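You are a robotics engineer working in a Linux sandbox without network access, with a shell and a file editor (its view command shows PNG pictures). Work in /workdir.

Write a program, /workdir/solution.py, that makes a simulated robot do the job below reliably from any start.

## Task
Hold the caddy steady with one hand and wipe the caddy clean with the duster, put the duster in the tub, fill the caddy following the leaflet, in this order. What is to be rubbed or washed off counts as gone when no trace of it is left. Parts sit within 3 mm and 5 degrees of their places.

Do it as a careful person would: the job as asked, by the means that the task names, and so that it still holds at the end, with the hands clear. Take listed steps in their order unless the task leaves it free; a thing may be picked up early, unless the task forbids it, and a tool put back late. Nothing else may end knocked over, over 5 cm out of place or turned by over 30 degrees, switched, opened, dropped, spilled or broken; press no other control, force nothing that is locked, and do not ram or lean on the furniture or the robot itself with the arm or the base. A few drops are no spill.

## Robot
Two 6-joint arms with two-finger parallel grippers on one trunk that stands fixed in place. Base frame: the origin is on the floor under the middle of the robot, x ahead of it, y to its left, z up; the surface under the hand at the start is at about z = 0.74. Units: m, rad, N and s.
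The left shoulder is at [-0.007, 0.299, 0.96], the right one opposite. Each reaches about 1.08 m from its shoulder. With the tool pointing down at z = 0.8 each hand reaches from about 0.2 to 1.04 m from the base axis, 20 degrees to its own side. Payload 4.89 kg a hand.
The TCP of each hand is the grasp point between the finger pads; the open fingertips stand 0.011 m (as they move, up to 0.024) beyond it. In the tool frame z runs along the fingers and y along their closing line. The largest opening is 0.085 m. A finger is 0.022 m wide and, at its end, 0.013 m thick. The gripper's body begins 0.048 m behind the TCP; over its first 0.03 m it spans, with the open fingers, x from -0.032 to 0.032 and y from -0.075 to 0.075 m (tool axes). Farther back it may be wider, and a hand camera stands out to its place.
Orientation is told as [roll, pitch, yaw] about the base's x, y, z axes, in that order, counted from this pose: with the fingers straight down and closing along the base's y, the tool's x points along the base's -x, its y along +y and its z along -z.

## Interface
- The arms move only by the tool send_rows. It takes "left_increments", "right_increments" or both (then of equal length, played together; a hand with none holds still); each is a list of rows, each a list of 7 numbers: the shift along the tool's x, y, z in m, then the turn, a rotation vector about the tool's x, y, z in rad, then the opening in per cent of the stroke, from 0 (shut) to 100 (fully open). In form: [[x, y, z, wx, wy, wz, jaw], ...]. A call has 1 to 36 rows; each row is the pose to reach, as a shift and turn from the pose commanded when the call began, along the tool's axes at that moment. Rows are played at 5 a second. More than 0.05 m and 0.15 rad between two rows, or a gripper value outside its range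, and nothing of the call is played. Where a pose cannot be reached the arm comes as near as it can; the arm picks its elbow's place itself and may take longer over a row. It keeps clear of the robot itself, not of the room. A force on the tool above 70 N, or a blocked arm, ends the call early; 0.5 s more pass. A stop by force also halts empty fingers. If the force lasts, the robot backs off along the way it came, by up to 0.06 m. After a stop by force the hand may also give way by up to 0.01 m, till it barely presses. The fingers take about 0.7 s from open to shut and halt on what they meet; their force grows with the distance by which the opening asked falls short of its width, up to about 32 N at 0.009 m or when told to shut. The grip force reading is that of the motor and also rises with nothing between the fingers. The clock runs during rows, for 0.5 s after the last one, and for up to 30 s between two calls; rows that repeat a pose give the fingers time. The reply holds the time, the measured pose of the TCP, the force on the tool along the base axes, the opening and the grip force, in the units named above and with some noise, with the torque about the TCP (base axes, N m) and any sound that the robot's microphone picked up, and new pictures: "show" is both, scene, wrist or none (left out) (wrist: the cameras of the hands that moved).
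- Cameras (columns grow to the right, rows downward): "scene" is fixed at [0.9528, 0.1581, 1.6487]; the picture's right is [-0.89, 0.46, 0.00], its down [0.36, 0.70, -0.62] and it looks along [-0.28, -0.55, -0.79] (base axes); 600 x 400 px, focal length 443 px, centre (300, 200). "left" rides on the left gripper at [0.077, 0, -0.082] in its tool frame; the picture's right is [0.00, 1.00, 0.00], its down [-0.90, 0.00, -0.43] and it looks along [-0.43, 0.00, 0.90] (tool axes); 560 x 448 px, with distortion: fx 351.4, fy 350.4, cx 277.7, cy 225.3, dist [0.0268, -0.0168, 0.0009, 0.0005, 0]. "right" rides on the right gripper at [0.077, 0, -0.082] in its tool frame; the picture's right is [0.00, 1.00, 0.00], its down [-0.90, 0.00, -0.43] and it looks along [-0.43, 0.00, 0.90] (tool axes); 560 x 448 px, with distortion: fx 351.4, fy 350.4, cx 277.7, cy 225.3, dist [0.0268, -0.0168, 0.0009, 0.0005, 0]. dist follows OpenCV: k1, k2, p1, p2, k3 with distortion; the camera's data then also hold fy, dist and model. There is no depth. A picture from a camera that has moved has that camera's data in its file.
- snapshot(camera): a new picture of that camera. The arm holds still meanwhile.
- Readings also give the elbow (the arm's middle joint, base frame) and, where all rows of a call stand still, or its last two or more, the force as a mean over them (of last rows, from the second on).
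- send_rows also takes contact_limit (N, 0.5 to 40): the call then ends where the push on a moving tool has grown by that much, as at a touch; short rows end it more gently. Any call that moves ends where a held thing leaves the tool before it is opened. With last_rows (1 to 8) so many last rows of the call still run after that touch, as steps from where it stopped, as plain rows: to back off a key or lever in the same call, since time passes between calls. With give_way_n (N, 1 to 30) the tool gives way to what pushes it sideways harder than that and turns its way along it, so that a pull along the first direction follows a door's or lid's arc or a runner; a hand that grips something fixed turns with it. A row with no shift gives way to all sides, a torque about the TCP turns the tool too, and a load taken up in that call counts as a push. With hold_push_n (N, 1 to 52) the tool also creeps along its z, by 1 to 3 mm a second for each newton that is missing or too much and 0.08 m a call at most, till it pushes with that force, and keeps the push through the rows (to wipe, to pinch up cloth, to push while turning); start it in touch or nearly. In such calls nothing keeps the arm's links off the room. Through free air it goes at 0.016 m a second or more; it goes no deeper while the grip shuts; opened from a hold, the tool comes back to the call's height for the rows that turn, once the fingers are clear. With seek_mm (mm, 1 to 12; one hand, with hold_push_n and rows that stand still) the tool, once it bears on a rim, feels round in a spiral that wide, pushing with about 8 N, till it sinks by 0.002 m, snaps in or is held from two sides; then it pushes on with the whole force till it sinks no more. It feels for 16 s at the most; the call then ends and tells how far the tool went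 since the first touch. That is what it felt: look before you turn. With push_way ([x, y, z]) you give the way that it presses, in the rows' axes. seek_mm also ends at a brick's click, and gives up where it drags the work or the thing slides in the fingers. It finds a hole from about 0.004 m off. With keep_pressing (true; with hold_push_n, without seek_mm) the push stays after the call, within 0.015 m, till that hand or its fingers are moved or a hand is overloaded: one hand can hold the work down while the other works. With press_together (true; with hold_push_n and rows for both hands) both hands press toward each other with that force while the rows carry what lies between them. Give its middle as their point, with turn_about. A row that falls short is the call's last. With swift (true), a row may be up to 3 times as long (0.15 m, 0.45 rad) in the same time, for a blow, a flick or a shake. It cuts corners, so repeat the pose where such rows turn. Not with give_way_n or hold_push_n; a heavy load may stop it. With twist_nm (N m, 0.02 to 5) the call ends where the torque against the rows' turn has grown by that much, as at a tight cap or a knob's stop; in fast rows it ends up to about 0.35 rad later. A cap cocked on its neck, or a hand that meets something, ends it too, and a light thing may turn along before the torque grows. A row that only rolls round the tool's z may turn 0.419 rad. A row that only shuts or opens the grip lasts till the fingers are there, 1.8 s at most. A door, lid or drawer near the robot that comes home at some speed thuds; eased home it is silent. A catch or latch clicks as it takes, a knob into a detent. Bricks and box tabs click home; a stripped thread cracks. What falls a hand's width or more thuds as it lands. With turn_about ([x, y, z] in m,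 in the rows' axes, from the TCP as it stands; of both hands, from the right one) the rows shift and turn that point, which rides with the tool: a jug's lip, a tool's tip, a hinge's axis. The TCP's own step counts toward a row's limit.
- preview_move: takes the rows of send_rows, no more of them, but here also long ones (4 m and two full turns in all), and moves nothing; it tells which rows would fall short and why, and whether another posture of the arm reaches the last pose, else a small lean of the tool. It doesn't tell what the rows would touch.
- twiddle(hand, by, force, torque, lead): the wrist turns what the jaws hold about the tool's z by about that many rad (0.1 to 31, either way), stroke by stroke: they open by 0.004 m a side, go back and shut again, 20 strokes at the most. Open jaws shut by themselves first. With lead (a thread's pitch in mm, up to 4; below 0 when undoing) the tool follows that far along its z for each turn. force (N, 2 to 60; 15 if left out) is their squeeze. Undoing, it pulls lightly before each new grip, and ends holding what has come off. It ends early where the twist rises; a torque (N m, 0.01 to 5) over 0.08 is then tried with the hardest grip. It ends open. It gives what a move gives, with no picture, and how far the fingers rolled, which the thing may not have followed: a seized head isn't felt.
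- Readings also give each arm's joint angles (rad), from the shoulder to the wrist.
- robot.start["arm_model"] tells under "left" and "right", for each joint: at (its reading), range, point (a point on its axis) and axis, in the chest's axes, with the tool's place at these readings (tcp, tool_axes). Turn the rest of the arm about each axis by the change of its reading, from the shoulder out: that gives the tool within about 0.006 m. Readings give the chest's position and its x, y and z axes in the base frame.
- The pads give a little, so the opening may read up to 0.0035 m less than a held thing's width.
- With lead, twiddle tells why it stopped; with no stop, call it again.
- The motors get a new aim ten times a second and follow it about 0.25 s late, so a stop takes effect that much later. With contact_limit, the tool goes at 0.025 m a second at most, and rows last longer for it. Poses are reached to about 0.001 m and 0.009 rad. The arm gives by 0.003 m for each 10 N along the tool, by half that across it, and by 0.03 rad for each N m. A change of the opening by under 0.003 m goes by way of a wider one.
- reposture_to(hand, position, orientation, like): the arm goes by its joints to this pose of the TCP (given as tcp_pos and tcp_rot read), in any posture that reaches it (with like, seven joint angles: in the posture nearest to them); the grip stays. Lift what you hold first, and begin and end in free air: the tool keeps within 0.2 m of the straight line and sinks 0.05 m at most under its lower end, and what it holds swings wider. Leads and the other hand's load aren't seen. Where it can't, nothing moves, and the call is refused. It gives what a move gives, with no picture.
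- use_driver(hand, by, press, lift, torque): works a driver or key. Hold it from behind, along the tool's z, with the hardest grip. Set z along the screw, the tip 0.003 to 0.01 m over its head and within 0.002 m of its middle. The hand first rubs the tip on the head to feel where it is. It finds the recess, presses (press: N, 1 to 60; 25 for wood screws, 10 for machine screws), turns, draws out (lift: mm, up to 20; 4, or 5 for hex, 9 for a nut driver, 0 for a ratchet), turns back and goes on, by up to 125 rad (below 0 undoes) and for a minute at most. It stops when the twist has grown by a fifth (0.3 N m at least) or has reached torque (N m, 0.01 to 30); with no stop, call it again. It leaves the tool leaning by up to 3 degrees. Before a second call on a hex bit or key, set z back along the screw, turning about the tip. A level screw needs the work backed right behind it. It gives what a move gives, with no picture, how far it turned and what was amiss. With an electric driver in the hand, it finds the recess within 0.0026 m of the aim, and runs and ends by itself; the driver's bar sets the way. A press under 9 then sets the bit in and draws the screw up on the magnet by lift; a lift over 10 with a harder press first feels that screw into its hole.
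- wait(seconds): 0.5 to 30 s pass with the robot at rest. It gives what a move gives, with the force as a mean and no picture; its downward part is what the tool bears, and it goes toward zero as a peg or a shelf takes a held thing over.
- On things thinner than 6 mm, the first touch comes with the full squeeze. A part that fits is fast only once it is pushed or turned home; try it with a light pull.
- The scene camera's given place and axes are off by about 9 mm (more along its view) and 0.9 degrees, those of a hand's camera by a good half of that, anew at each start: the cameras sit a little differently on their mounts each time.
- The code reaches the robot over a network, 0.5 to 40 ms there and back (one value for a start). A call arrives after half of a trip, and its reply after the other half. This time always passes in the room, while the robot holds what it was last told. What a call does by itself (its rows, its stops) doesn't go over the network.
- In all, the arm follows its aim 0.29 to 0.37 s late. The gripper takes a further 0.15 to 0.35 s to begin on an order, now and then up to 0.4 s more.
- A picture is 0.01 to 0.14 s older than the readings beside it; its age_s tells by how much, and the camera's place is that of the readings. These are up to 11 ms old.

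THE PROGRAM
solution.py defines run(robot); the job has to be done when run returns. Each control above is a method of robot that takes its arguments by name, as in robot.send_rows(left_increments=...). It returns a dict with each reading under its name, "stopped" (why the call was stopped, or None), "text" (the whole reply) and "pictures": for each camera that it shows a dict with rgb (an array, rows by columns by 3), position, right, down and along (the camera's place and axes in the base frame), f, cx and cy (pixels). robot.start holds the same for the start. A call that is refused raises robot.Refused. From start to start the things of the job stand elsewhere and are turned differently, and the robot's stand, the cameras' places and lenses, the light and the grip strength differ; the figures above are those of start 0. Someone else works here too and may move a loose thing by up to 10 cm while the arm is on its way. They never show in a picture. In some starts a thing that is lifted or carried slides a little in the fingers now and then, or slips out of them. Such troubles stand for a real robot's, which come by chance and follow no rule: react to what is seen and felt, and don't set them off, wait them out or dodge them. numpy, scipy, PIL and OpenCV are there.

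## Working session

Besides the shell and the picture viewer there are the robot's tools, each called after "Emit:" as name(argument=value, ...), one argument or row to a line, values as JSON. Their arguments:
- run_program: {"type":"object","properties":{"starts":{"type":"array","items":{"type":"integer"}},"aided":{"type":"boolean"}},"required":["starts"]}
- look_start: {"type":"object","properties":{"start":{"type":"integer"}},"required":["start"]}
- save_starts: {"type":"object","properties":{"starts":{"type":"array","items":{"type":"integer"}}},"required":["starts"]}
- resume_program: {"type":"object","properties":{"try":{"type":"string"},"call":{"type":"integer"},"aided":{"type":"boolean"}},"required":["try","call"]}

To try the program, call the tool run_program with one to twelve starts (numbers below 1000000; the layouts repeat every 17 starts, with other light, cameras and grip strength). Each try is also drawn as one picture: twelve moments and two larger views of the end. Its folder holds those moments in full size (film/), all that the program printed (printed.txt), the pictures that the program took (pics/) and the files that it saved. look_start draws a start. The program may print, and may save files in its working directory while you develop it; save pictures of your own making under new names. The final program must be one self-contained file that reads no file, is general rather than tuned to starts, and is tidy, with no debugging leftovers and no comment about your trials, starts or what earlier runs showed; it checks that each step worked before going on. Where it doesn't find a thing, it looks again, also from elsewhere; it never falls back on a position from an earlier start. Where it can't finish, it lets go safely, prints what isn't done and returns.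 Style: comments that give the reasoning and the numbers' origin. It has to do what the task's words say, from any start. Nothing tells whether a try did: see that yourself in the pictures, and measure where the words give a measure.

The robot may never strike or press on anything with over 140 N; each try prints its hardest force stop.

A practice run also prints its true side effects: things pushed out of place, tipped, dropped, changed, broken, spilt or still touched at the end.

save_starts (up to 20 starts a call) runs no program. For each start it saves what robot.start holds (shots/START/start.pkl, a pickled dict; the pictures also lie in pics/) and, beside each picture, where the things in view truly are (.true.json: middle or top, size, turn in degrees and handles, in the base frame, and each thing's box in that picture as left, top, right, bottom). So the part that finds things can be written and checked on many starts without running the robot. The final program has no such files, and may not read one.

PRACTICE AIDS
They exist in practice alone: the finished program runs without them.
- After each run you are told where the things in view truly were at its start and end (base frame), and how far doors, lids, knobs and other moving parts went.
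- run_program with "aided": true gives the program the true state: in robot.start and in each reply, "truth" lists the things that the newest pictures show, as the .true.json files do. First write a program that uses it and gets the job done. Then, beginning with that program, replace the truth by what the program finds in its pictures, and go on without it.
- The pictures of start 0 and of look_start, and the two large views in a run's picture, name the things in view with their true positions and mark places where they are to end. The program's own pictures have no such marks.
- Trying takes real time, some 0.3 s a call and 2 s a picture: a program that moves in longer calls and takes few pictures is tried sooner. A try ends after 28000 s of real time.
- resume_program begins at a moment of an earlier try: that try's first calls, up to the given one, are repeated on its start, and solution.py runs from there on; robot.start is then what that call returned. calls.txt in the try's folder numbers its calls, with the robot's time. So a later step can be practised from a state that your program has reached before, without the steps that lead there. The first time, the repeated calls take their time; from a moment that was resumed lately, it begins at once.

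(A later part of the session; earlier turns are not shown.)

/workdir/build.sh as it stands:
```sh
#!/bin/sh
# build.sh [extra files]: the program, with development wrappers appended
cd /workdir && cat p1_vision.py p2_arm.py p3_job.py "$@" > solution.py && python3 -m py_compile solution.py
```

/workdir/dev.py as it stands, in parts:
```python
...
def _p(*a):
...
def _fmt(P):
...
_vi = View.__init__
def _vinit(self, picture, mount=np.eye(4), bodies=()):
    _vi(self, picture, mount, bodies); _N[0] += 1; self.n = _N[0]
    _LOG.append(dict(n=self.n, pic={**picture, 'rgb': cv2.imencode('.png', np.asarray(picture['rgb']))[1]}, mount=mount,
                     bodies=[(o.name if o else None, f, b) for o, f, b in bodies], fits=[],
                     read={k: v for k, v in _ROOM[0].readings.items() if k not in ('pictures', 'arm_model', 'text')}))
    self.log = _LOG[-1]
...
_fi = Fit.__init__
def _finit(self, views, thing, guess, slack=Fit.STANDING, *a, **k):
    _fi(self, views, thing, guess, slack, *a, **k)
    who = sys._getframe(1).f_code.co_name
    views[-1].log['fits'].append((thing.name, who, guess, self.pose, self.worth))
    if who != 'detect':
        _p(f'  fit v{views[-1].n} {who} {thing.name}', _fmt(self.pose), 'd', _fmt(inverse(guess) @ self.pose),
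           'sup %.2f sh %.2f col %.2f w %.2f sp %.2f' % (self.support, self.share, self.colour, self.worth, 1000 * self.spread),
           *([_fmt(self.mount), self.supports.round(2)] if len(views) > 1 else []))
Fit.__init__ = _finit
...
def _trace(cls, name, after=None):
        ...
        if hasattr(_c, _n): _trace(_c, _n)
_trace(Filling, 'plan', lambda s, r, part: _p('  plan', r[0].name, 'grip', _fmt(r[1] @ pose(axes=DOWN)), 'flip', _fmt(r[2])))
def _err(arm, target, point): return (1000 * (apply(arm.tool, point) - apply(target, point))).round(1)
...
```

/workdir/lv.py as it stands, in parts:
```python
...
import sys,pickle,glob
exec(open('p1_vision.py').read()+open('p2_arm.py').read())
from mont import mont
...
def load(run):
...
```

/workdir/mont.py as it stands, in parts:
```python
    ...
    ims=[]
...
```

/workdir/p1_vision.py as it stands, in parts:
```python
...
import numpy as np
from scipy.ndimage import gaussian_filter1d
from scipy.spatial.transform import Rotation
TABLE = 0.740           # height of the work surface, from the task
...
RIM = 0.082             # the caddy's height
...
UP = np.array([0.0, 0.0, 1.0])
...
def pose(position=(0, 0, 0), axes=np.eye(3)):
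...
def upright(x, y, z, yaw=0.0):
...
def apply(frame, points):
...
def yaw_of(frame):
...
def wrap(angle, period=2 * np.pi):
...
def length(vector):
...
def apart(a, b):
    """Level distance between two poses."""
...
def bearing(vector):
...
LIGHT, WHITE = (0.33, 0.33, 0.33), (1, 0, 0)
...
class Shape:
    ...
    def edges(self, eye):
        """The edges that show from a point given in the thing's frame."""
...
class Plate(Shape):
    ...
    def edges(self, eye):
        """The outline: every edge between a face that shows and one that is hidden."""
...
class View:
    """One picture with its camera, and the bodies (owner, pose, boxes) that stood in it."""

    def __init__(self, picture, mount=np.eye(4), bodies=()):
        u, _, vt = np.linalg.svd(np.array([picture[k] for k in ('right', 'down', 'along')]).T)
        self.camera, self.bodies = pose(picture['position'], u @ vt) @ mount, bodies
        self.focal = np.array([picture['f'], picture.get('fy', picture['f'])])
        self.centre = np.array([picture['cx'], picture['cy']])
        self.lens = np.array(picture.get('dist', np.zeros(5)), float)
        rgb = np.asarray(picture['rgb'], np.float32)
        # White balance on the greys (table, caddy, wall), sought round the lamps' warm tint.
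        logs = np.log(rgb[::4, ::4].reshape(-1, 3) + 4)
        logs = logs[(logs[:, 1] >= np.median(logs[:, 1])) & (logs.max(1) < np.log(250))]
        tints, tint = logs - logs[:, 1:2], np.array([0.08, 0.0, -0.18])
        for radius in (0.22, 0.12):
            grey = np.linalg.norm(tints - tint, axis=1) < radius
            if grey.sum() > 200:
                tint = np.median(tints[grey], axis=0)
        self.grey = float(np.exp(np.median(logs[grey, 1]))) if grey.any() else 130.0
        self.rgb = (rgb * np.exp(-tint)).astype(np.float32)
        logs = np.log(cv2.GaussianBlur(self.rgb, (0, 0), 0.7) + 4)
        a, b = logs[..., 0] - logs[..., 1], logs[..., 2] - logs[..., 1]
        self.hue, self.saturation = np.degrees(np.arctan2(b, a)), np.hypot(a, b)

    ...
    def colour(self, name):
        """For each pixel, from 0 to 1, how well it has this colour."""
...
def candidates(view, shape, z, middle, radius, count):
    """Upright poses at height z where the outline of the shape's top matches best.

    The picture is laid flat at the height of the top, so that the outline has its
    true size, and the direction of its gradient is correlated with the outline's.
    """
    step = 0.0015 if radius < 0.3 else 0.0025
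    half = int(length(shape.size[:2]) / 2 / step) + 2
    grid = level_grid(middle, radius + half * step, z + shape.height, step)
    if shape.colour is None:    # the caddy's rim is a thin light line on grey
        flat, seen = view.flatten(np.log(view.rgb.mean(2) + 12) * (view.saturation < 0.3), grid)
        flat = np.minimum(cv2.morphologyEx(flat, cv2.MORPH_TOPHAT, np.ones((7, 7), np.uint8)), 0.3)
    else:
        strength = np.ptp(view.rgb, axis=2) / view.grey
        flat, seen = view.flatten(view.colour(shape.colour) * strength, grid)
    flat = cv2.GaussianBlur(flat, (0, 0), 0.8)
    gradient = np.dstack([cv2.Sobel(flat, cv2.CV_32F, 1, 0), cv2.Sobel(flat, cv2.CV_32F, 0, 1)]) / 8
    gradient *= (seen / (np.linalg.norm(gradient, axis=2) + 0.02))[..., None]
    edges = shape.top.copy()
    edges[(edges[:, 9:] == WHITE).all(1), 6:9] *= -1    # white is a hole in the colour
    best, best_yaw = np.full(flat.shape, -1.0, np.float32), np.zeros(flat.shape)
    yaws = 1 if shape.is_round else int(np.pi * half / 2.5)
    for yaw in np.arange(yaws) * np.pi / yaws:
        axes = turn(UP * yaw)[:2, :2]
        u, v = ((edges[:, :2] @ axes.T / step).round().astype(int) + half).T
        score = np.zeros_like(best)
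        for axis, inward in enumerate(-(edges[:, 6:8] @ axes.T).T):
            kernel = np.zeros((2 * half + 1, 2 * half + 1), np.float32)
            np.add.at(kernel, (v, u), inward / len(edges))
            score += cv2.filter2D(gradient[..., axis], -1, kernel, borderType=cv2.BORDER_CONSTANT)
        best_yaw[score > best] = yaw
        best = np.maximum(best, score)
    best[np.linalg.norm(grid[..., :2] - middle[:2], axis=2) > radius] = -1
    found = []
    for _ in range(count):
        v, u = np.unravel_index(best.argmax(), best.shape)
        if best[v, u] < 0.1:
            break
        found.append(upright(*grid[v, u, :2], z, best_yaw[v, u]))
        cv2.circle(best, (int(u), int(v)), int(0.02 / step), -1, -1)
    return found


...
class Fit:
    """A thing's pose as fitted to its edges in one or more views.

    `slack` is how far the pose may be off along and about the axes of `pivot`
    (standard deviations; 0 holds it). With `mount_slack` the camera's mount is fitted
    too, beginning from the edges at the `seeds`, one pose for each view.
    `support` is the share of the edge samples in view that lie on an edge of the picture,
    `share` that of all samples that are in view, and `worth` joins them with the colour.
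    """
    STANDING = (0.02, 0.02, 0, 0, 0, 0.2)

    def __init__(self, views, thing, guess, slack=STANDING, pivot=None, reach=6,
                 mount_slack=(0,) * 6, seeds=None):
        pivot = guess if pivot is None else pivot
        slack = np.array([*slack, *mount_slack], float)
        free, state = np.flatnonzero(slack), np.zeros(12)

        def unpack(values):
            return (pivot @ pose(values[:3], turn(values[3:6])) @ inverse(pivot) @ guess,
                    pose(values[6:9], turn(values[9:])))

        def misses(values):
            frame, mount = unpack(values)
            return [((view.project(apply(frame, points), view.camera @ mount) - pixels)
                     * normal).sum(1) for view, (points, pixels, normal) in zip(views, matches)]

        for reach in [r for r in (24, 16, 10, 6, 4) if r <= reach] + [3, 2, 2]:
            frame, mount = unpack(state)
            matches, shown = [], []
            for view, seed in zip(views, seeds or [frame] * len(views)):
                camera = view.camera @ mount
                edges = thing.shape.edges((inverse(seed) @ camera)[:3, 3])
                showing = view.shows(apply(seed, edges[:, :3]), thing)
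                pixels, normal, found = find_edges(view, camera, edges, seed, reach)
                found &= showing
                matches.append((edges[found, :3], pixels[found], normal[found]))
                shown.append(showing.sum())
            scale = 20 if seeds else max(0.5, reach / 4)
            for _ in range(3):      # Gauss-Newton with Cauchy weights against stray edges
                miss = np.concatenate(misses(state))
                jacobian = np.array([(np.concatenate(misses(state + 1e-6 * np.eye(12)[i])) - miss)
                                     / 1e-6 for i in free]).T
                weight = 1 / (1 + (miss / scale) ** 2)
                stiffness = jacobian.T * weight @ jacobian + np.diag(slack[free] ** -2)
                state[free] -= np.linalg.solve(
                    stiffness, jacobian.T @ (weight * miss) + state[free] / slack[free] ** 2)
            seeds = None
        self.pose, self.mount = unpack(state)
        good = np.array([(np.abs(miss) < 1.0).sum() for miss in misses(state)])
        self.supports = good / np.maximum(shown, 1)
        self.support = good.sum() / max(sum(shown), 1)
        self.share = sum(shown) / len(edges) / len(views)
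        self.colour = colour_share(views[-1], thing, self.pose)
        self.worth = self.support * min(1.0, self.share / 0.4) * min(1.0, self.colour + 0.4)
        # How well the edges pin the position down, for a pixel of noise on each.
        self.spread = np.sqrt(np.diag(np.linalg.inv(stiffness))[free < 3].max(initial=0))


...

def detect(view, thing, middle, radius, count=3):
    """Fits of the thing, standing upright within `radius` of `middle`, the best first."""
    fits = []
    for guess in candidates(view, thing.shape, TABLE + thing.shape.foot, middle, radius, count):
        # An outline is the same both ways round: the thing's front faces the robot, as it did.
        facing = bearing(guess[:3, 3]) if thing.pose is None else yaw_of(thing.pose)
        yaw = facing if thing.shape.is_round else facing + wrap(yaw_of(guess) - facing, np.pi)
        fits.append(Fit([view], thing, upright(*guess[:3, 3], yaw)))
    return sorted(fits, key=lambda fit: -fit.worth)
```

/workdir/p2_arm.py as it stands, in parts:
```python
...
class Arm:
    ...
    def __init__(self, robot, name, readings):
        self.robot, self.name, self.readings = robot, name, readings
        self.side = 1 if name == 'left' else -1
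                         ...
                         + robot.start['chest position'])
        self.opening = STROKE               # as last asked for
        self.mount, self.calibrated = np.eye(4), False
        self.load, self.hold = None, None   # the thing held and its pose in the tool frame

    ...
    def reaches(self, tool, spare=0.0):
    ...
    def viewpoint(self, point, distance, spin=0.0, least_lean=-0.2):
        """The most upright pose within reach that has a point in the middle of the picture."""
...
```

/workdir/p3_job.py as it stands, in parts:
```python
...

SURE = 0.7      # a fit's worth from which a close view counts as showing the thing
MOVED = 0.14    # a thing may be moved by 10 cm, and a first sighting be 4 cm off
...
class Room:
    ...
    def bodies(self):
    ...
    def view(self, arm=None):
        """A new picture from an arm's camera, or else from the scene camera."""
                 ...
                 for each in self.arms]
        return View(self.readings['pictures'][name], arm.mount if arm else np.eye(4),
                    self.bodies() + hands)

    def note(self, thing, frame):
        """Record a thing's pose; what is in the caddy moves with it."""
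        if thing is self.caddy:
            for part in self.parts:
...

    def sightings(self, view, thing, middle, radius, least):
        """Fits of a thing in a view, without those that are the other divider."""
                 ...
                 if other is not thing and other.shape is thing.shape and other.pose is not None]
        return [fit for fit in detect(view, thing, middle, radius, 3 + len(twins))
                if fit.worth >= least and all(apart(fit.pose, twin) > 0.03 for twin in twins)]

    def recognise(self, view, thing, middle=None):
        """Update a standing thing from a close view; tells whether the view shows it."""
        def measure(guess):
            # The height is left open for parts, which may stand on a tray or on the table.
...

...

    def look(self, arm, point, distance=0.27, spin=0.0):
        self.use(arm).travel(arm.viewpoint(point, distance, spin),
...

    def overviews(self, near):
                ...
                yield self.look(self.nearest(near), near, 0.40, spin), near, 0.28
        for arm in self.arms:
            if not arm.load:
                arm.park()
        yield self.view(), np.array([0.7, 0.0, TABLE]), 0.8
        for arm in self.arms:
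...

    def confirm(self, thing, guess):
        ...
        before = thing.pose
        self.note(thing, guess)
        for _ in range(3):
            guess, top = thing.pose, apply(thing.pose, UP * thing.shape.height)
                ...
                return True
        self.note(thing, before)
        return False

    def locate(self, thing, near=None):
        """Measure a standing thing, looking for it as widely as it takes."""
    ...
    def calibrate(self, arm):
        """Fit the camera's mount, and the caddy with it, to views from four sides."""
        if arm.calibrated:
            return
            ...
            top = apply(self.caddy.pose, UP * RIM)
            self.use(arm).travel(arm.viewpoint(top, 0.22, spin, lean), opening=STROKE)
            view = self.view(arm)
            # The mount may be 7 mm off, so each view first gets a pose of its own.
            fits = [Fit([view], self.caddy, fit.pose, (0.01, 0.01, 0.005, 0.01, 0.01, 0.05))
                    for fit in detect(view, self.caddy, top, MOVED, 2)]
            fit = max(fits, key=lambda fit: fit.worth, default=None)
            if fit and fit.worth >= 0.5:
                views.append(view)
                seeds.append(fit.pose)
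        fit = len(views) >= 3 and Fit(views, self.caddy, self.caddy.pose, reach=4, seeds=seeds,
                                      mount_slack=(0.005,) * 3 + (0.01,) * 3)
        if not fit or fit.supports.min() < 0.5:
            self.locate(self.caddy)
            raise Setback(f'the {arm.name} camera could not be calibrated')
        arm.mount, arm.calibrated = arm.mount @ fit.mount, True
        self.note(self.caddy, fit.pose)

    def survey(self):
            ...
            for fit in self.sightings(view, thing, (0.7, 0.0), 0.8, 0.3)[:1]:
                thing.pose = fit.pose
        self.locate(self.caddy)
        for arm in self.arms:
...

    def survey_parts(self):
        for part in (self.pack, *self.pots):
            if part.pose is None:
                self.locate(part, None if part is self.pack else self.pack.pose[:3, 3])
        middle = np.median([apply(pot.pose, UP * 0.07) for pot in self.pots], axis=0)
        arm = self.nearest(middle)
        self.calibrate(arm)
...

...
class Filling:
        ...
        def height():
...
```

```bash
cd /workdir && python3 - <<'E'
s=open('p1_vision.py').read()
s=s.replace('from scipy.ndimage import','from scipy import fft\nfrom scipy.ndimage import')
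s=s.replace("    step = 0.0015 if radius < 0.3 else 0.0025\n","    step = 0.0025 if radius > 0.3 or shape.size[1] > 0.1 else 0.0015\n")
i=s.index("    gradient = np.dstack([cv2.Sobel"); j=s.index("    found = []\n    for _ in range(count)")
s=s[:i]+'''    gradient = (cv2.Sobel(flat, cv2.CV_32F, 1, 0) + 1j * cv2.Sobel(flat, cv2.CV_32F, 0, 1)) / 8
    gradient *= seen / (np.abs(gradient) + 0.02)
    spectrum = fft.fft2(gradient.astype(np.complex64), [fft.next_fast_len(len(flat))] * 2)
    points, inward = shape.top[:, :2] @ (1, 1j) / step, -shape.top[:, 6:8] @ (1, 1j)
    inward[(shape.top[:, 9:] == WHITE).all(1)] *= -1    # white is a hole in the colour
    # The ends count as much as the sides, or the outline would slide along its length.
    end = np.abs(inward.imag) > np.abs(inward.real)
    inward /= 2 * np.where(end, end.sum(), (~end).sum())
    best, best_yaw = np.full(flat.shape, -1.0, np.float32), np.zeros(flat.shape)
    yaws = 1 if shape.is_round else int(np.pi * half / 2.5)
    for yaw in np.arange(yaws) * np.pi / yaws:
        kernel, turned = np.zeros_like(spectrum), (points * np.exp(1j * yaw)).round()
        np.add.at(kernel, (turned.imag.astype(int), turned.real.astype(int)),
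                  inward * np.exp(1j * yaw))
        score = fft.ifft2(spectrum * fft.fft2(kernel).conj()).real[:len(flat), :len(flat)]
        best_yaw[score > best] = yaw
        best = np.maximum(best, score)
    best[np.linalg.norm(grid[..., :2] - middle[:2], axis=2) > radius] = -1
'''+s[j:]
s=s.replace('''                matches.append((edges[found, :3], pixels[found], normal[found]))
                shown.append(showing.sum())
''','''                matches.append((edges[found, :3], pixels[found], normal[found]))
                ways = np.abs(edges[:, 3:6]).argmax(1)
                tallies.append((np.bincount(ways[showing], minlength=3), ways[found]))
''').replace("matches, shown = [], []","matches, tallies = [], []")
i=s.index("        good = np.array([(np.abs(miss)"); j=s.index("        self.colour = colour_share")
s=s[:i]+'''        supports = []
        for miss, (shown, ways) in zip(misses(state), tallies):
            good = np.bincount(ways[np.abs(miss) < 1.0], minlength=3)
            shares = good[shown >= 4] / shown[shown >= 4]
            supports.append(shares.prod() ** (1 / len(shares)) if len(shares) > 1 else 0.0)
        self.support = min(supports)
        self.share = sum(shown) / len(edges)
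'''+s[j:]
s=s.replace('''    `support` is the share of the edge samples in view that lie on an edge of the picture,
    `share` that of all samples that are in view, and `worth` joins them with the colour.
''','''    `support` is the share of the edge samples in view that lie on an edge of the picture
    (a geometric mean over the edges' directions, so that ends count as much as sides),
    `share` that of all samples that are in view, and `worth` joins them with the colour.
''')
open('p1_vision.py','w').write(s)
s=open('dev.py').read()
s=s.replace("[_fmt(self.mount), self.supports.round(2)]","[_fmt(self.mount)]")
open('dev.py','w').write(s)
E
python3 t2.py
```

```text
2 ['[754.6 251.6 745. ] 0.75', '[694.7 244.4 744.1] 0.33', '[762.3 190.8 744.1] 0.27'] 0.16 0.55
3 ['[755.2 252.1 744.8] 0.83', '[694.9 245.  744.1] 0.35', '[762.2 191.3 744.4] 0.41'] 0.13 0.37
4 ['[755.  251.6 744.6] 0.81', '[694.6 245.  744.6] 0.38', '[762.  191.  744.1] 0.32'] 0.12 0.43
5 ['[755.6 251.9 744.7] 0.82', '[762.4 194.7 743.9] 0.27', '[759.6 224.  743.3] 0.45'] 0.13 0.51
7 ['[755.1 251.5 744.8] 0.81', '[761.7 191.1 744.8] 0.36', '[694.8 245.  744.8] 0.37'] 0.11 0.36
8 ['[755.7 252.1 745. ] 0.80', '[762.5 191.8 744.3] 0.28', '[811.  206.2 738.9] 0.37'] 0.10 0.34
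27 ['[755.2 251.5 744.6] 0.79', '[761.8 191.1 744.7] 0.33', '[695.1 245.2 744.7] 0.39'] 0.10 0.37
Mon Dec 21 08:26:35 2026    /tmp/p

         32199 function calls in 1.586 seconds

   Ordered by: internal time
   List reduced from 189 to 8 due to restriction <8>

   ncalls  tottime  percall  cumtime  percall filename:lineno(function)
      133    0.815    0.006    0.815    0.006 {built-in method scipy.fft._pocketfft.pypocketfft.c2c}
        1    0.210    0.210    1.364    1.364 <string>:309(candidates)
      504    0.111    0.000    0.111    0.000 {method 'reduce' of 'numpy.ufunc' objects}
      250    0.108    0.000    0.182    0.001 <string>:261(project)
       82    0.040    0.000    0.040    0.000 {method 'conj' of 'numpy.ndarray' objects}
      538    0.039    0.000    0.039    0.000 <string>:64(apply)
       16    0.026    0.002    0.026    0.002 {remap}
```

```bash
cd /workdir && python3 - <<'E'
s=open('p1_vision.py').read()
s=s.replace('''    def __init__(self, picture, mount=np.eye(4), bodies=()):
        u, _, vt = np.linalg.svd(np.array([picture[k] for k in ('right', 'down', 'along')]).T)
        self.camera, self.bodies = pose(picture['position'], u @ vt) @ mount, bodies
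''','''    def __init__(self, picture, mount=None, bodies=()):
        u, _, vt = np.linalg.svd(np.array([picture[k] for k in ('right', 'down', 'along')]).T)
        self.camera, self.bodies = pose(picture['position'], u @ vt), bodies
        self.rough = mount is None      # the camera's mount has not been calibrated
        if not self.rough:
            self.camera = self.camera @ mount
''')
s=s.replace('''    STANDING = (0.02, 0.02, 0, 0, 0, 0.2)

    def __init__(self, views, thing, guess, slack=STANDING, pivot=None, reach=6,
''','''
    def __init__(self, views, thing, guess, slack, pivot=None, reach=10,
''')
s=s.replace('''def detect(view,''','''def measure(view, thing, guess):
    """Fit a thing that stands upright.

    Its height is left open if the camera is not calibrated, or if the thing
    belongs on a tray and might stand on the table instead.
    """
    rise, tilt = (0.005, 0.01) if view.rough else (0.003 * (thing.shape.foot > 0), 0)
    return Fit([view], thing, guess, (0.01, 0.01, rise, tilt, tilt, 0.1))


def detect(view,''')
s=s.replace("fits.append(Fit([view], thing, upright(*guess[:3, 3], yaw)))","fits.append(measure(view, thing, upright(*guess[:3, 3], yaw)))")
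open('p1_vision.py','w').write(s)

s=open('p2_arm.py').read()
s=s.replace("self.mount, self.calibrated = np.eye(4), False","self.mount = None                   # the camera's offset from its given place")
open('p2_arm.py','w').write(s)

s=open('p3_job.py').read()
s=s.replace("SURE = 0.7 ","SURE = 0.6 ")
s=s.replace('''        return View(self.readings['pictures'][name], arm.mount if arm else np.eye(4),
                    self.bodies() + hands)
''','''        return View(self.readings['pictures'][name], arm and arm.mount, self.bodies() + hands)
''')
s=s.replace('''    def note(self, thing, frame):
        """Record a thing's pose; what is in the caddy moves with it."""
''','''    def note(self, thing, frame, rough=False):
        """Record a thing's pose; what is in the caddy moves with it."""
        if rough:
            frame = upright(*frame[:2, 3], TABLE + thing.shape.foot, yaw_of(frame))
''')
i=s.index("        def measure(guess):"); j=s.index("    def look(self")
s=s[:i]+'''        fit = measure(view, thing, thing.pose) if thing.pose is not None else None
        if not fit or fit.worth < SURE:
            middle, radius = (thing.pose[:3, 3], MOVED) if middle is None else (middle, 0.28)
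            fit = next(iter(self.sightings(view, thing, middle, radius, SURE)), None)
        if fit:
            self.note(thing, fit.pose, view.rough)
        return fit is not None

'''+s[j:]
s=s.replace("        self.note(thing, guess)\n","        self.note(thing, guess, rough=True)\n")
s=s.replace("        self.note(thing, before)\n","        thing.pose = before\n")
s=s.replace("if arm.calibrated:","if arm.mount is not None:")
i=s.index("            # The mount may be 7 mm off"); j=s.index("        if not fit or fit.supports.min()")
s=s[:i]+'''            # The mount may be 7 mm off, so each view first gets a pose of its own.
            for fit in self.sightings(view, self.caddy, top, MOVED, 0.5)[:1]:
                views.append(view)
                seeds.append(fit.pose)
        fit = len(views) >= 3 and Fit(views, self.caddy, self.caddy.pose, (0.02, 0.02, 0, 0, 0, 0.2),
                                      reach=4, mount_slack=(0.005,) * 3 + (0.01,) * 3, seeds=seeds)
'''+s[j:]
s=s.replace("fit.supports.min() < 0.5","fit.support < 0.45")
s=s.replace("arm.mount, arm.calibrated = arm.mount @ fit.mount, True","arm.mount = fit.mount")
s=s.replace("                thing.pose = fit.pose\n","                self.note(thing, fit.pose, rough=True)\n")
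s=s.replace('''        for arm in self.arms:
            if arm.reaches(arm.viewpoint(apply(self.caddy.pose, UP * RIM), 0.22)):
                pass
''','')
open('p3_job.py','w').write(s)
s=open('dev.py').read()
s=s.replace("mount=np.eye(4), bodies","mount=None, bodies").replace("slack=Fit.STANDING","slack")
s=s.replace("    who = sys._getframe(1).f_code.co_name\n","    who = sys._getframe(1).f_code.co_name\n    if who == 'measure': who = sys._getframe(2).f_code.co_name\n")
s=s.replace("_trace(Filling, 'plan'","_trace(Room, 'sightings', lambda s, r, v, th, *a: _p(f'  sight v{v.n}', th.name, *['%s %.2f' % (_fmt(f.pose), f.worth) for f in r]))\n_trace(Filling, 'plan'")
open('dev.py','w').write(s)
E
./build.sh dev.py && echo ok
```

```text
ok
```

Emit:
run_program(
  starts=[4],
  aided=true,
)

```text
start 4: the program ran to its end; ended at 87 s after 38 calls; force stops 0; side effects: caddy divider1 is still touched; picture: runs/008_start4/film.png
truly, at the start (base frame, m): caddy middle [0.758, 0.244, 0.781], turned -84.0 degrees; duster middle [0.724, 0.524, 0.747]; duster tub top [0.959, 0.438, 0.744], turned -90.0 degrees; pocket divider middle [0.953, 0.008, 0.783], turned -90.0 degrees; pocket divider middle [0.953, -0.078, 0.783], turned -90.0 degrees; tissue pack middle [0.777, -0.035, 0.778], turned -90.0 degrees; slotted lid middle [0.686, -0.035, 0.76], turned -90.0 degrees; sugar pot middle [0.877, -0.123, 0.797], turned -90.0 degrees; stirrer pot middle [0.877, 0.053, 0.797], turned -90.0 degrees; toothpick pot middle [0.877, -0.035, 0.797], turned -90.0 degrees
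truly, at the end (base frame, m): caddy middle [0.758, 0.244, 0.781], turned -84.0 degrees; duster middle [0.724, 0.524, 0.747]; duster tub top [0.959, 0.438, 0.744], turned -90.0 degrees; pocket divider middle [0.953, 0.008, 0.783], turned -90.0 degrees; pocket divider middle [0.733, 0.201, 0.905], turned 6.0 degrees; tissue pack middle [0.777, -0.035, 0.778], turned -90.0 degrees; slotted lid middle [0.686, -0.035, 0.76], turned -90.0 degrees; sugar pot middle [0.877, -0.123, 0.797], turned -90.0 degrees; stirrer pot middle [0.877, 0.053, 0.797], turned -90.0 degrees; toothpick pot middle [0.877, -0.035, 0.797], turned -90.0 degrees; tissue tray middle [0.73, -0.035, 0.746], turned -90.0 degrees; pot tray middle [0.905, -0.035, 0.75], turned -90.0 degrees; tub middle [0.959, 0.438, 0.767], turned -90.0 degrees; caddy leaflet middle [1.149, 0.306, 0.873], turned -92.0 degrees
 0.05 sp 2.65
[  68.6   76s c29]   sight v13 orange pot (879.9 54.4 742.8 | 0.0 0.0 11.9) 0.71
[  68.6   76s c29]   fit v13 recognise purple pot (877.9 -35.2 744.7 | 0.0 0.0 -2.7) d (1.2 4.3 -0.3 | 0.0 0.0 0.0) sup 0.78 sh 0.88 col 0.87 w 0.78 sp 1.25
[  68.6   76s c29]   fit v13 recognise lid (665.0 1.9 753.5 | 0.0 0.0 -0.6) d (-3.3 12.3 1.0 | 0.0 0.0 -0.9) sup 0.00 sh 0.37 col 0.45 w 0.00 sp 2.83
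[  68.6   77s c29]   sight v13 lid (687.0 -34.0 752.5 | 0.0 0.0 -0.5) 1.00 (687.0 -34.0 752.4 | 0.0 0.0 -0.5) 1.00
[  68.6   77s c29]   fit v13 recognise tissue pack (764.2 -9.9 745.4 | 0.0 0.0 -0.5) d (5.1 -2.8 0.4 | 0.0 0.0 -0.9) sup 0.27 sh 1.00 col 0.18 w 0.16 sp 1.38
[  68.6   77s c29]   sight v13 tissue pack (777.7 -34.4 745.4 | 0.0 0.0 -0.4) 0.85
[  68.6   77s c29]   sight v13 divider (957.8 8.9 740.3 | 0.0 0.0 -1.7) 0.88 (956.0 -79.1 741.7 | 0.0 0.0 -0.2) 0.86
[  68.6   78s c29]   sight v13 divider (956.0 -79.1 741.7 | 0.0 0.0 -0.2) 0.86
[  68.6   78s c29] take divider
[  68.6   78s c29]   plan right grip (-5.1 0.0 78.9 | 0.0 -15.0 0.0) flip (0.0 0.0 0.0 | 0.0 0.0 0.0)
[  68.6   78s c29] calibrate right
[  74.0   83s c31]   fit v14 recognise divider (955.1 -77.7 742.9 | 0.0 0.0 -0.2) d (-0.9 1.4 1.2 | 0.0 0.0 0.1) sup 0.69 sh 1.00 col 1.00 w 0.69 sp 0.34
[  77.4   86s c33]   feel False err [-0.9 -0.3  0.5] F [-0.5, 0.2, 0.1]
[  78.6   87s c34]   settle [-0.9 -0.2  0.5] [-0.   0.   0.6]
[  80.6   88s c35]   grip 0 0.0564 31.7
[  81.8   90s c36] insert right 
[  86.7   96s c38]   fit v15 sight divider (733.4 202.5 865.3 | -0.0 0.0 95.8) d (-0.8 -0.0 1.0 | 0.1 0.2 -0.3) sup 1.00 sh 0.79 col 0.95 w 1.00 sp 0.34
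[  86.7   97s c38]   fit v15 recognise caddy (758.4 244.4 740.0 | 0.0 0.0 6.0) d (0.1 0.0 0.0 | 0.0 0.0 0.0) sup 0.00 sh 0.36 col 1.00 w 0.00 sp 10.00
[  86.7   97s c38]   sight v15 caddy
setback: the caddy is not where it was
Traceback (most recent call last):
  File "solution.py", line 1074, in run
    try: _run(_Robot(robot))
         ~~~~^^^^^^^^^^^^^^^
  File "solution.py", line 998, in run
    filling.fill(part)
    ~~~~~~~~~~~~^^^^^^
  File "solution.py", line 981, in fill
    self.insert(*self.take(part))
    ~~~~~~~~~~~^^^^^^^^^^^^^^^^^^
  File "solution.py", line 1050, in g
    r = f(self, *a, **k)
  File "solution.py", line 940, in insert
    self.sight(arm)
    ~~~~~~~~~~^^^^^
  File "solution.py", line 927, in sight
    raise Setback('the caddy is not where it was')
<run_path>.Setback: the caddy is not where it was
[  86.7   97s c38] end
```

```bash
cd /workdir && cut -c1-230 runs/008_start4/printed.txt | head -42; python3 lv.py 8 '[8,9,13,14,15,12]' 3 1.15
```

```text
[   0.0    0s c0] survey
[   0.0    3s c1]   sight v1 caddy (739.7 262.1 732.2 | 0.5 0.4 6.8) 1.00 (678.6 262.5 739.4 | 1.3 -0.4 6.6) 0.62 (990.1 553.5 740.5 | 0.4 0.3 0.3) 0.38
[   0.0    4s c1]   sight v1 tub (913.8 488.3 771.7 | -2.2 -0.8 1.1) 0.62 (935.9 460.6 737.0 | 0.7 0.1 0.9) 0.60
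[   0.0    5s c1]   sight v1 tissue pack (759.0 -7.2 741.3 | 0.6 0.1 0.4) 1.00 (758.4 42.5 742.3 | 0.1 0.1 0.6) 0.60 (759.3 -41.1 740.8 | -0.1 0.1 0.3) 0.35
[   0.0    7s c1]   sight v1 lid (668.4 -10.3 749.3 | 0.6 -0.0 0.2) 0.97 (668.1 -6.2 752.7 | 0.7 -0.0 0.2) 0.95 (667.5 3.2 757.8 | -0.2 -0.0 0.2) 0.69
[   0.0    7s c1]   sight v1 purple pot
[   0.0    7s c1]   sight v1 orange pot (857.1 80.1 743.8 | -0.3 -0.0 11.9) 0.55 (664.5 154.9 744.4 | 0.0 -0.3 12.6) 0.33
[   0.0    8s c1]   sight v1 green pot (859.1 -90.4 745.2 | -0.0 -0.4 -5.8) 0.34
[   0.0    8s c1] locate caddy
[   0.0    8s c1] confirm caddy 
[  11.7   16s c4]   fit v2 recognise caddy (739.3 261.2 736.3 | -0.1 0.7 6.2) d (-0.5 -0.9 -3.7 | -0.1 0.7 -0.6) sup 0.17 sh 1.00 col 1.00 w 0.17 sp 0.56
[  11.7   17s c4]   sight v2 caddy (754.2 251.7 745.0 | -0.2 0.6 6.2) 0.72
[  11.7   17s c4] calibrate left
[  14.5   20s c6]   sight v3 caddy (753.3 252.1 742.9 | 0.1 0.1 6.3) 0.78
[  19.6   25s c8]   sight v4 caddy
[  27.4   33s c11]   sight v5 caddy (765.1 246.5 742.7 | 0.8 0.1 6.0) 0.73
[  32.3   38s c13]   sight v6 caddy (756.1 251.8 745.7 | 0.1 0.2 6.3) 0.95
[  32.3   38s c13]   fit v6 calibrate caddy (757.3 244.1 740.0 | 0.0 0.0 6.0) d (2.3 -8.0 0.0 | 0.0 0.0 -0.2) sup 0.75 sh 0.89 col 1.00 w 0.75 sp 0.08 (-6.8 1.4 5.8 | -0.3 -0.1 0.2)
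[  32.3   38s c13] survey_parts
[  32.3   38s c13] locate purple pot 
[  42.6   47s c16]   sight v7 purple pot (879.1 -40.2 740.8 | -0.0 -0.7 -2.7) 0.79
[  42.6   47s c16] confirm purple pot 
[  44.9   50s c18]   fit v8 recognise purple pot (876.6 -39.5 742.3 | -0.1 -0.6 -2.7) d (-2.6 0.7 -2.7 | -0.1 -0.6 -0.0) sup 0.82 sh 0.79 col 0.91 w 0.82 sp 1.67
[  44.9   50s c18] calibrate right
[  48.0   54s c20]   sight v9 caddy (758.1 239.7 736.6 | -0.2 -0.1 6.2) 0.88
[  52.5   59s c22]   sight v10 caddy (763.6 243.6 737.9 | 0.1 -0.1 6.3) 0.91
[  60.2   67s c25]   sight v11 caddy (753.4 245.1 737.0 | -0.2 0.3 6.3) 0.93 (695.8 287.1 740.8 | -0.4 0.3 96.1) 0.55
[  64.9   72s c27]   sight v12 caddy (758.2 239.6 736.7 | -0.2 -0.1 6.2) 0.90
[  64.9   72s c27]   fit v12 calibrate caddy (758.3 244.3 740.0 | 0.0 0.0 5.9) d (1.0 0.2 0.0 | 0.0 0.0 -0.1) sup 0.88 sh 0.98 col 0.96 w 0.88 sp 0.04 (2.7 4.4 -0.5 | -0.1 0.0 0.4)
[  68.6   76s c29]   fit v13 recognise green pot (855.5 -91.3 745.8 | 0.0 0.0 -5.8) d (-3.5 -1.3 0.8 | 0.0 0.0 -0.0) sup 0.17 sh 1.00 col 0.29 w 0.11 sp 2.08
[  68.6   76s c29]   sight v13 green pot (877.6 -123.4 743.6 | 0.0 0.0 -5.8) 0.75
[  68.6   76s c29]   fit v13 recognise orange pot (855.6 82.2 745.6 | 0.0 0.0 11.9) d (-1.1 2.4 0.6 | 0.0 0.0 -0.0) sup 0.09 sh 0.82 col 0.21 w 0.05 sp 2.65
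[  68.6   76s c29]   sight v13 orange pot (879.9 54.4 742.8 | 0.0 0.0 11.9) 0.71
[  68.6   76s c29]   fit v13 recognise purple pot (877.9 -35.2 744.7 | 0.0 0.0 -2.7) d (1.2 4.3 -0.3 | 0.0 0.0 0.0) sup 0.78 sh 0.88 col 0.87 w 0.78 sp 1.25
[  68.6   76s c29]   fit v13 recognise lid (665.0 1.9 753.5 | 0.0 0.0 -0.6) d (-3.3 12.3 1.0 | 0.0 0.0 -0.9) sup 0.00 sh 0.37 col 0.45 w 0.00 sp 2.83
[  68.6   77s c29]   sight v13 lid (687.0 -34.0 752.5 | 0.0 0.0 -0.5) 1.00 (687.0 -34.0 752.4 | 0.0 0.0 -0.5) 1.00
[  68.6   77s c29]   fit v13 recognise tissue pack (764.2 -9.9 745.4 | 0.0 0.0 -0.5) d (5.1 -2.8 0.4 | 0.0 0.0 -0.9) sup 0.27 sh 1.00 col 0.18 w 0.16 sp 1.38
[  68.6   77s c29]   sight v13 tissue pack (777.7 -34.4 745.4 | 0.0 0.0 -0.4) 0.85
[  68.6   77s c29]   sight v13 divider (957.8 8.9 740.3 | 0.0 0.0 -1.7) 0.88 (956.0 -79.1 741.7 | 0.0 0.0 -0.2) 0.86
[  68.6   78s c29]   sight v13 divider (956.0 -79.1 741.7 | 0.0 0.0 -0.2) 0.86
[  68.6   78s c29] take divider
[  68.6   78s c29]   plan right grip (-5.1 0.0 78.9 | 0.0 -15.0 0.0) flip (0.0 0.0 0.0 | 0.0 0.0 0.0)
```

View /workdir/my/a.png

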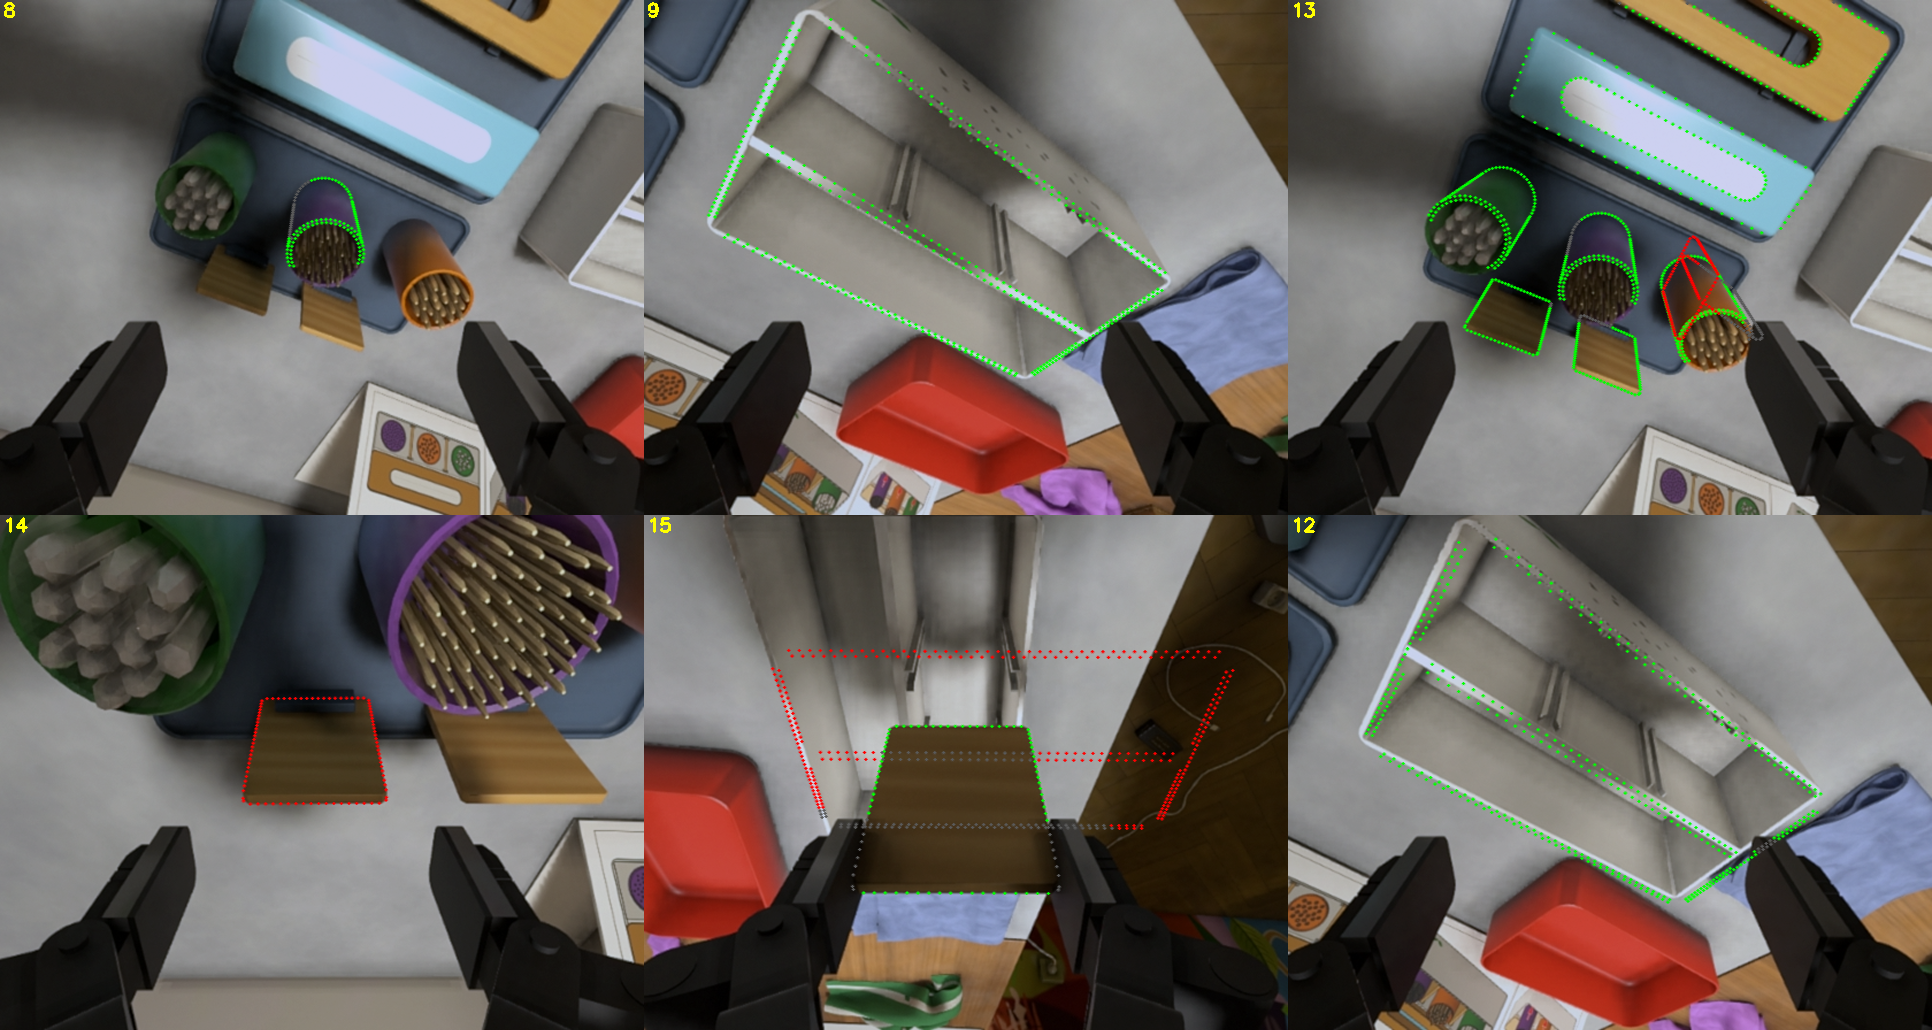

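```bash
cd /workdir && python3 - <<'E'
s=open('p1_vision.py').read()
s=s.replace("if len(shares) > 1 else 0.0)","if len(shares) else 0.0)")
s=s.replace("self.worth = self.support * min(1.0, self.share / 0.4)","self.worth = self.support * min(1.0, self.share / 0.25)")
i=s.index("def measure("); j=s.index("def detect(")
s=s[:i]+'''def measure(view, thing, guess):
    """Fit a thing that stands upright.

    Its height is left open if the camera is not calibrated, or if the thing
    does not fit at the height guessed: it may have left its tray for the table.
    """
    if view.rough:
        return Fit([view], thing, guess, (0.01, 0.01, 0.005, 0.01, 0.01, 0.1))
    fit = Fit([view], thing, guess, (0.01, 0.01, 0, 0, 0, 0.1))
    if fit.worth < 0.7 and thing.shape.foot:
        free = Fit([view], thing, guess, (0.01, 0.01, 0.005, 0, 0, 0.1))
        if free.worth > fit.worth + 0.1:
            return free
    return fit


'''+s[j:]
open('p1_vision.py','w').write(s)
s=open('p3_job.py').read()
s=s.replace("if fit.worth >= least and all(apart(fit.pose, twin) > 0.03 for twin in twins)]",
"if fit.worth >= least and fit.spread < 0.005\n                and all(apart(fit.pose, twin) > 0.03 for twin in twins)]")
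s=s.replace("        if not fit or fit.worth < SURE:\n","""        # Edges of one direction alone can only bear out that the thing has not moved.
        if not fit or fit.worth < SURE or (fit.spread > 0.005 and apart(fit.pose, thing.pose) > 0.002):
""")
open('p3_job.py','w').write(s)
E
./build.sh dev.py; python3 lv.py 8 '[3,4,5,6,10,11]' 3 1.15; python3 - <<'E'
from lv import *
L=load(8)
for name,who,g,P,w in L[4]['fits']: print(name,g[:3,3],P[:3,3],w)
E
```

```text
caddy [0.74669252 0.25424798 0.74      ] [0.74878937 0.25312062 0.74362765] 0.48831416062139515
caddy [0.75169252 0.22674798 0.74      ] [0.75232477 0.22194467 0.74421363] 0.2584996456904087
caddy [0.75419252 0.20674798 0.74      ] [0.75434866 0.20452826 0.74432365] 0.36842262757521566
```

View /workdir/my/a.png

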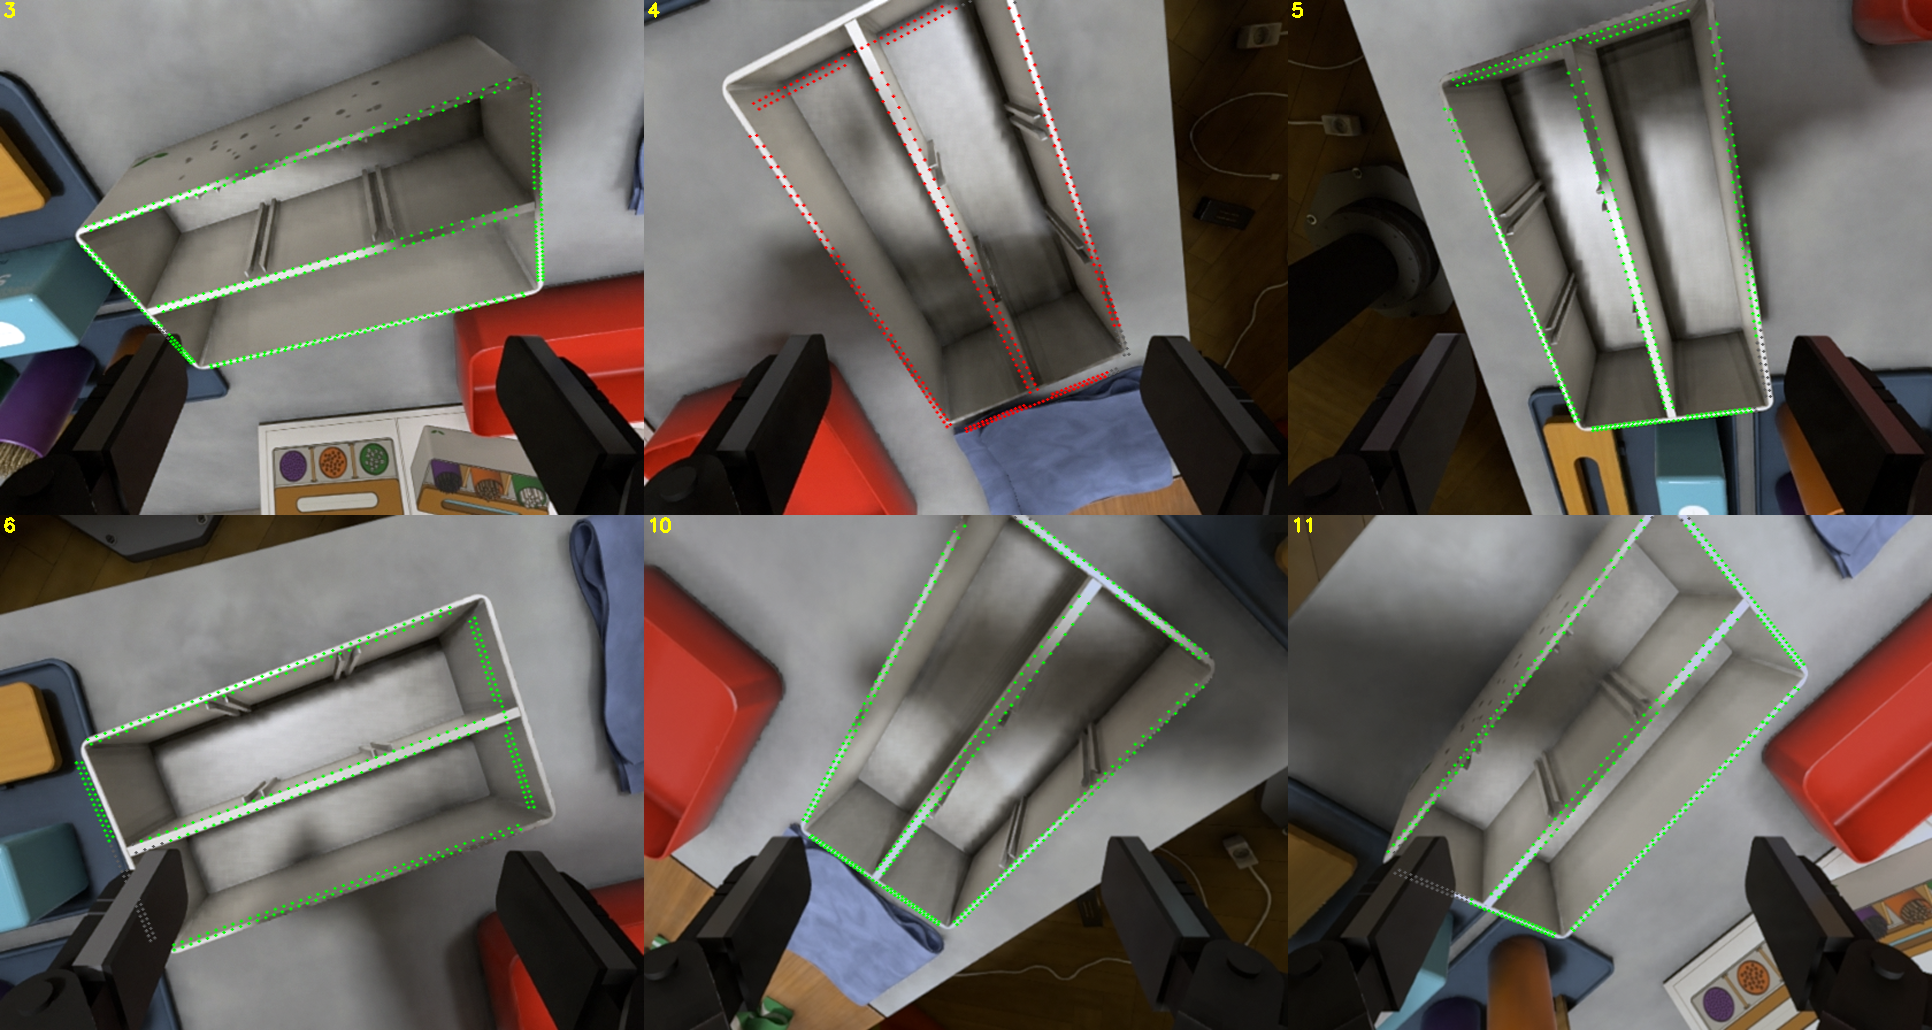

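```bash
cd /workdir && python3 - <<'E'
s=open('p1_vision.py').read()
i=s.index("    fits = []\n    for guess in candidates"); j=s.index("    return sorted(fits")
s=s[:i]+'''    # From close by, a mount that is 5 mm off changes the outline's size too much for one height.
    rises = (0, -0.005, 0.005) if view.rough and radius < 0.2 else (0,)
    fits = []
    for rise in rises:
        z = TABLE + thing.shape.foot + rise
        for guess in candidates(view, thing.shape, z, middle, radius, count):
            # An outline is the same both ways round: the front faces the robot, as it did.
            yaw = bearing(guess[:3, 3]) if thing.pose is None else yaw_of(thing.pose)
            if not thing.shape.is_round:
                yaw += wrap(yaw_of(guess) - yaw, np.pi)
            fits.append(measure(view, thing, upright(*guess[:3, 3], yaw)))
'''+s[j:]
s=s.replace("def detect(view, thing, middle, radius, count=3):","def detect(view, thing, middle, radius, count):")
open('p1_vision.py','w').write(s)
s=open('p3_job.py').read()
s=s.replace("arm.viewpoint(top, 0.22, spin, lean)","arm.viewpoint(top, 0.25, spin, lean)")
s=s.replace("detect(view, thing, middle, radius, 3 + len(twins))","detect(view, thing, middle, radius, 2 + len(twins))")
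s=s.replace("""        for part in (self.pack, *self.pots):
            if part.pose is None:
                self.locate(part, None if part is self.pack else self.pack.pose[:3, 3])
        middle = np.median([apply(pot.pose, UP * 0.07) for pot in self.pots], axis=0)
""","""        if self.pack.pose is None:
            self.locate(self.pack)
        middle = np.median([apply(part.pose, UP * 0.07) for part in self.parts
                            if part.pose is not None and part is not self.lid], axis=0)
""")
open('p3_job.py','w').write(s)
E
./build.sh dev.py
```

```text
(no output)
```

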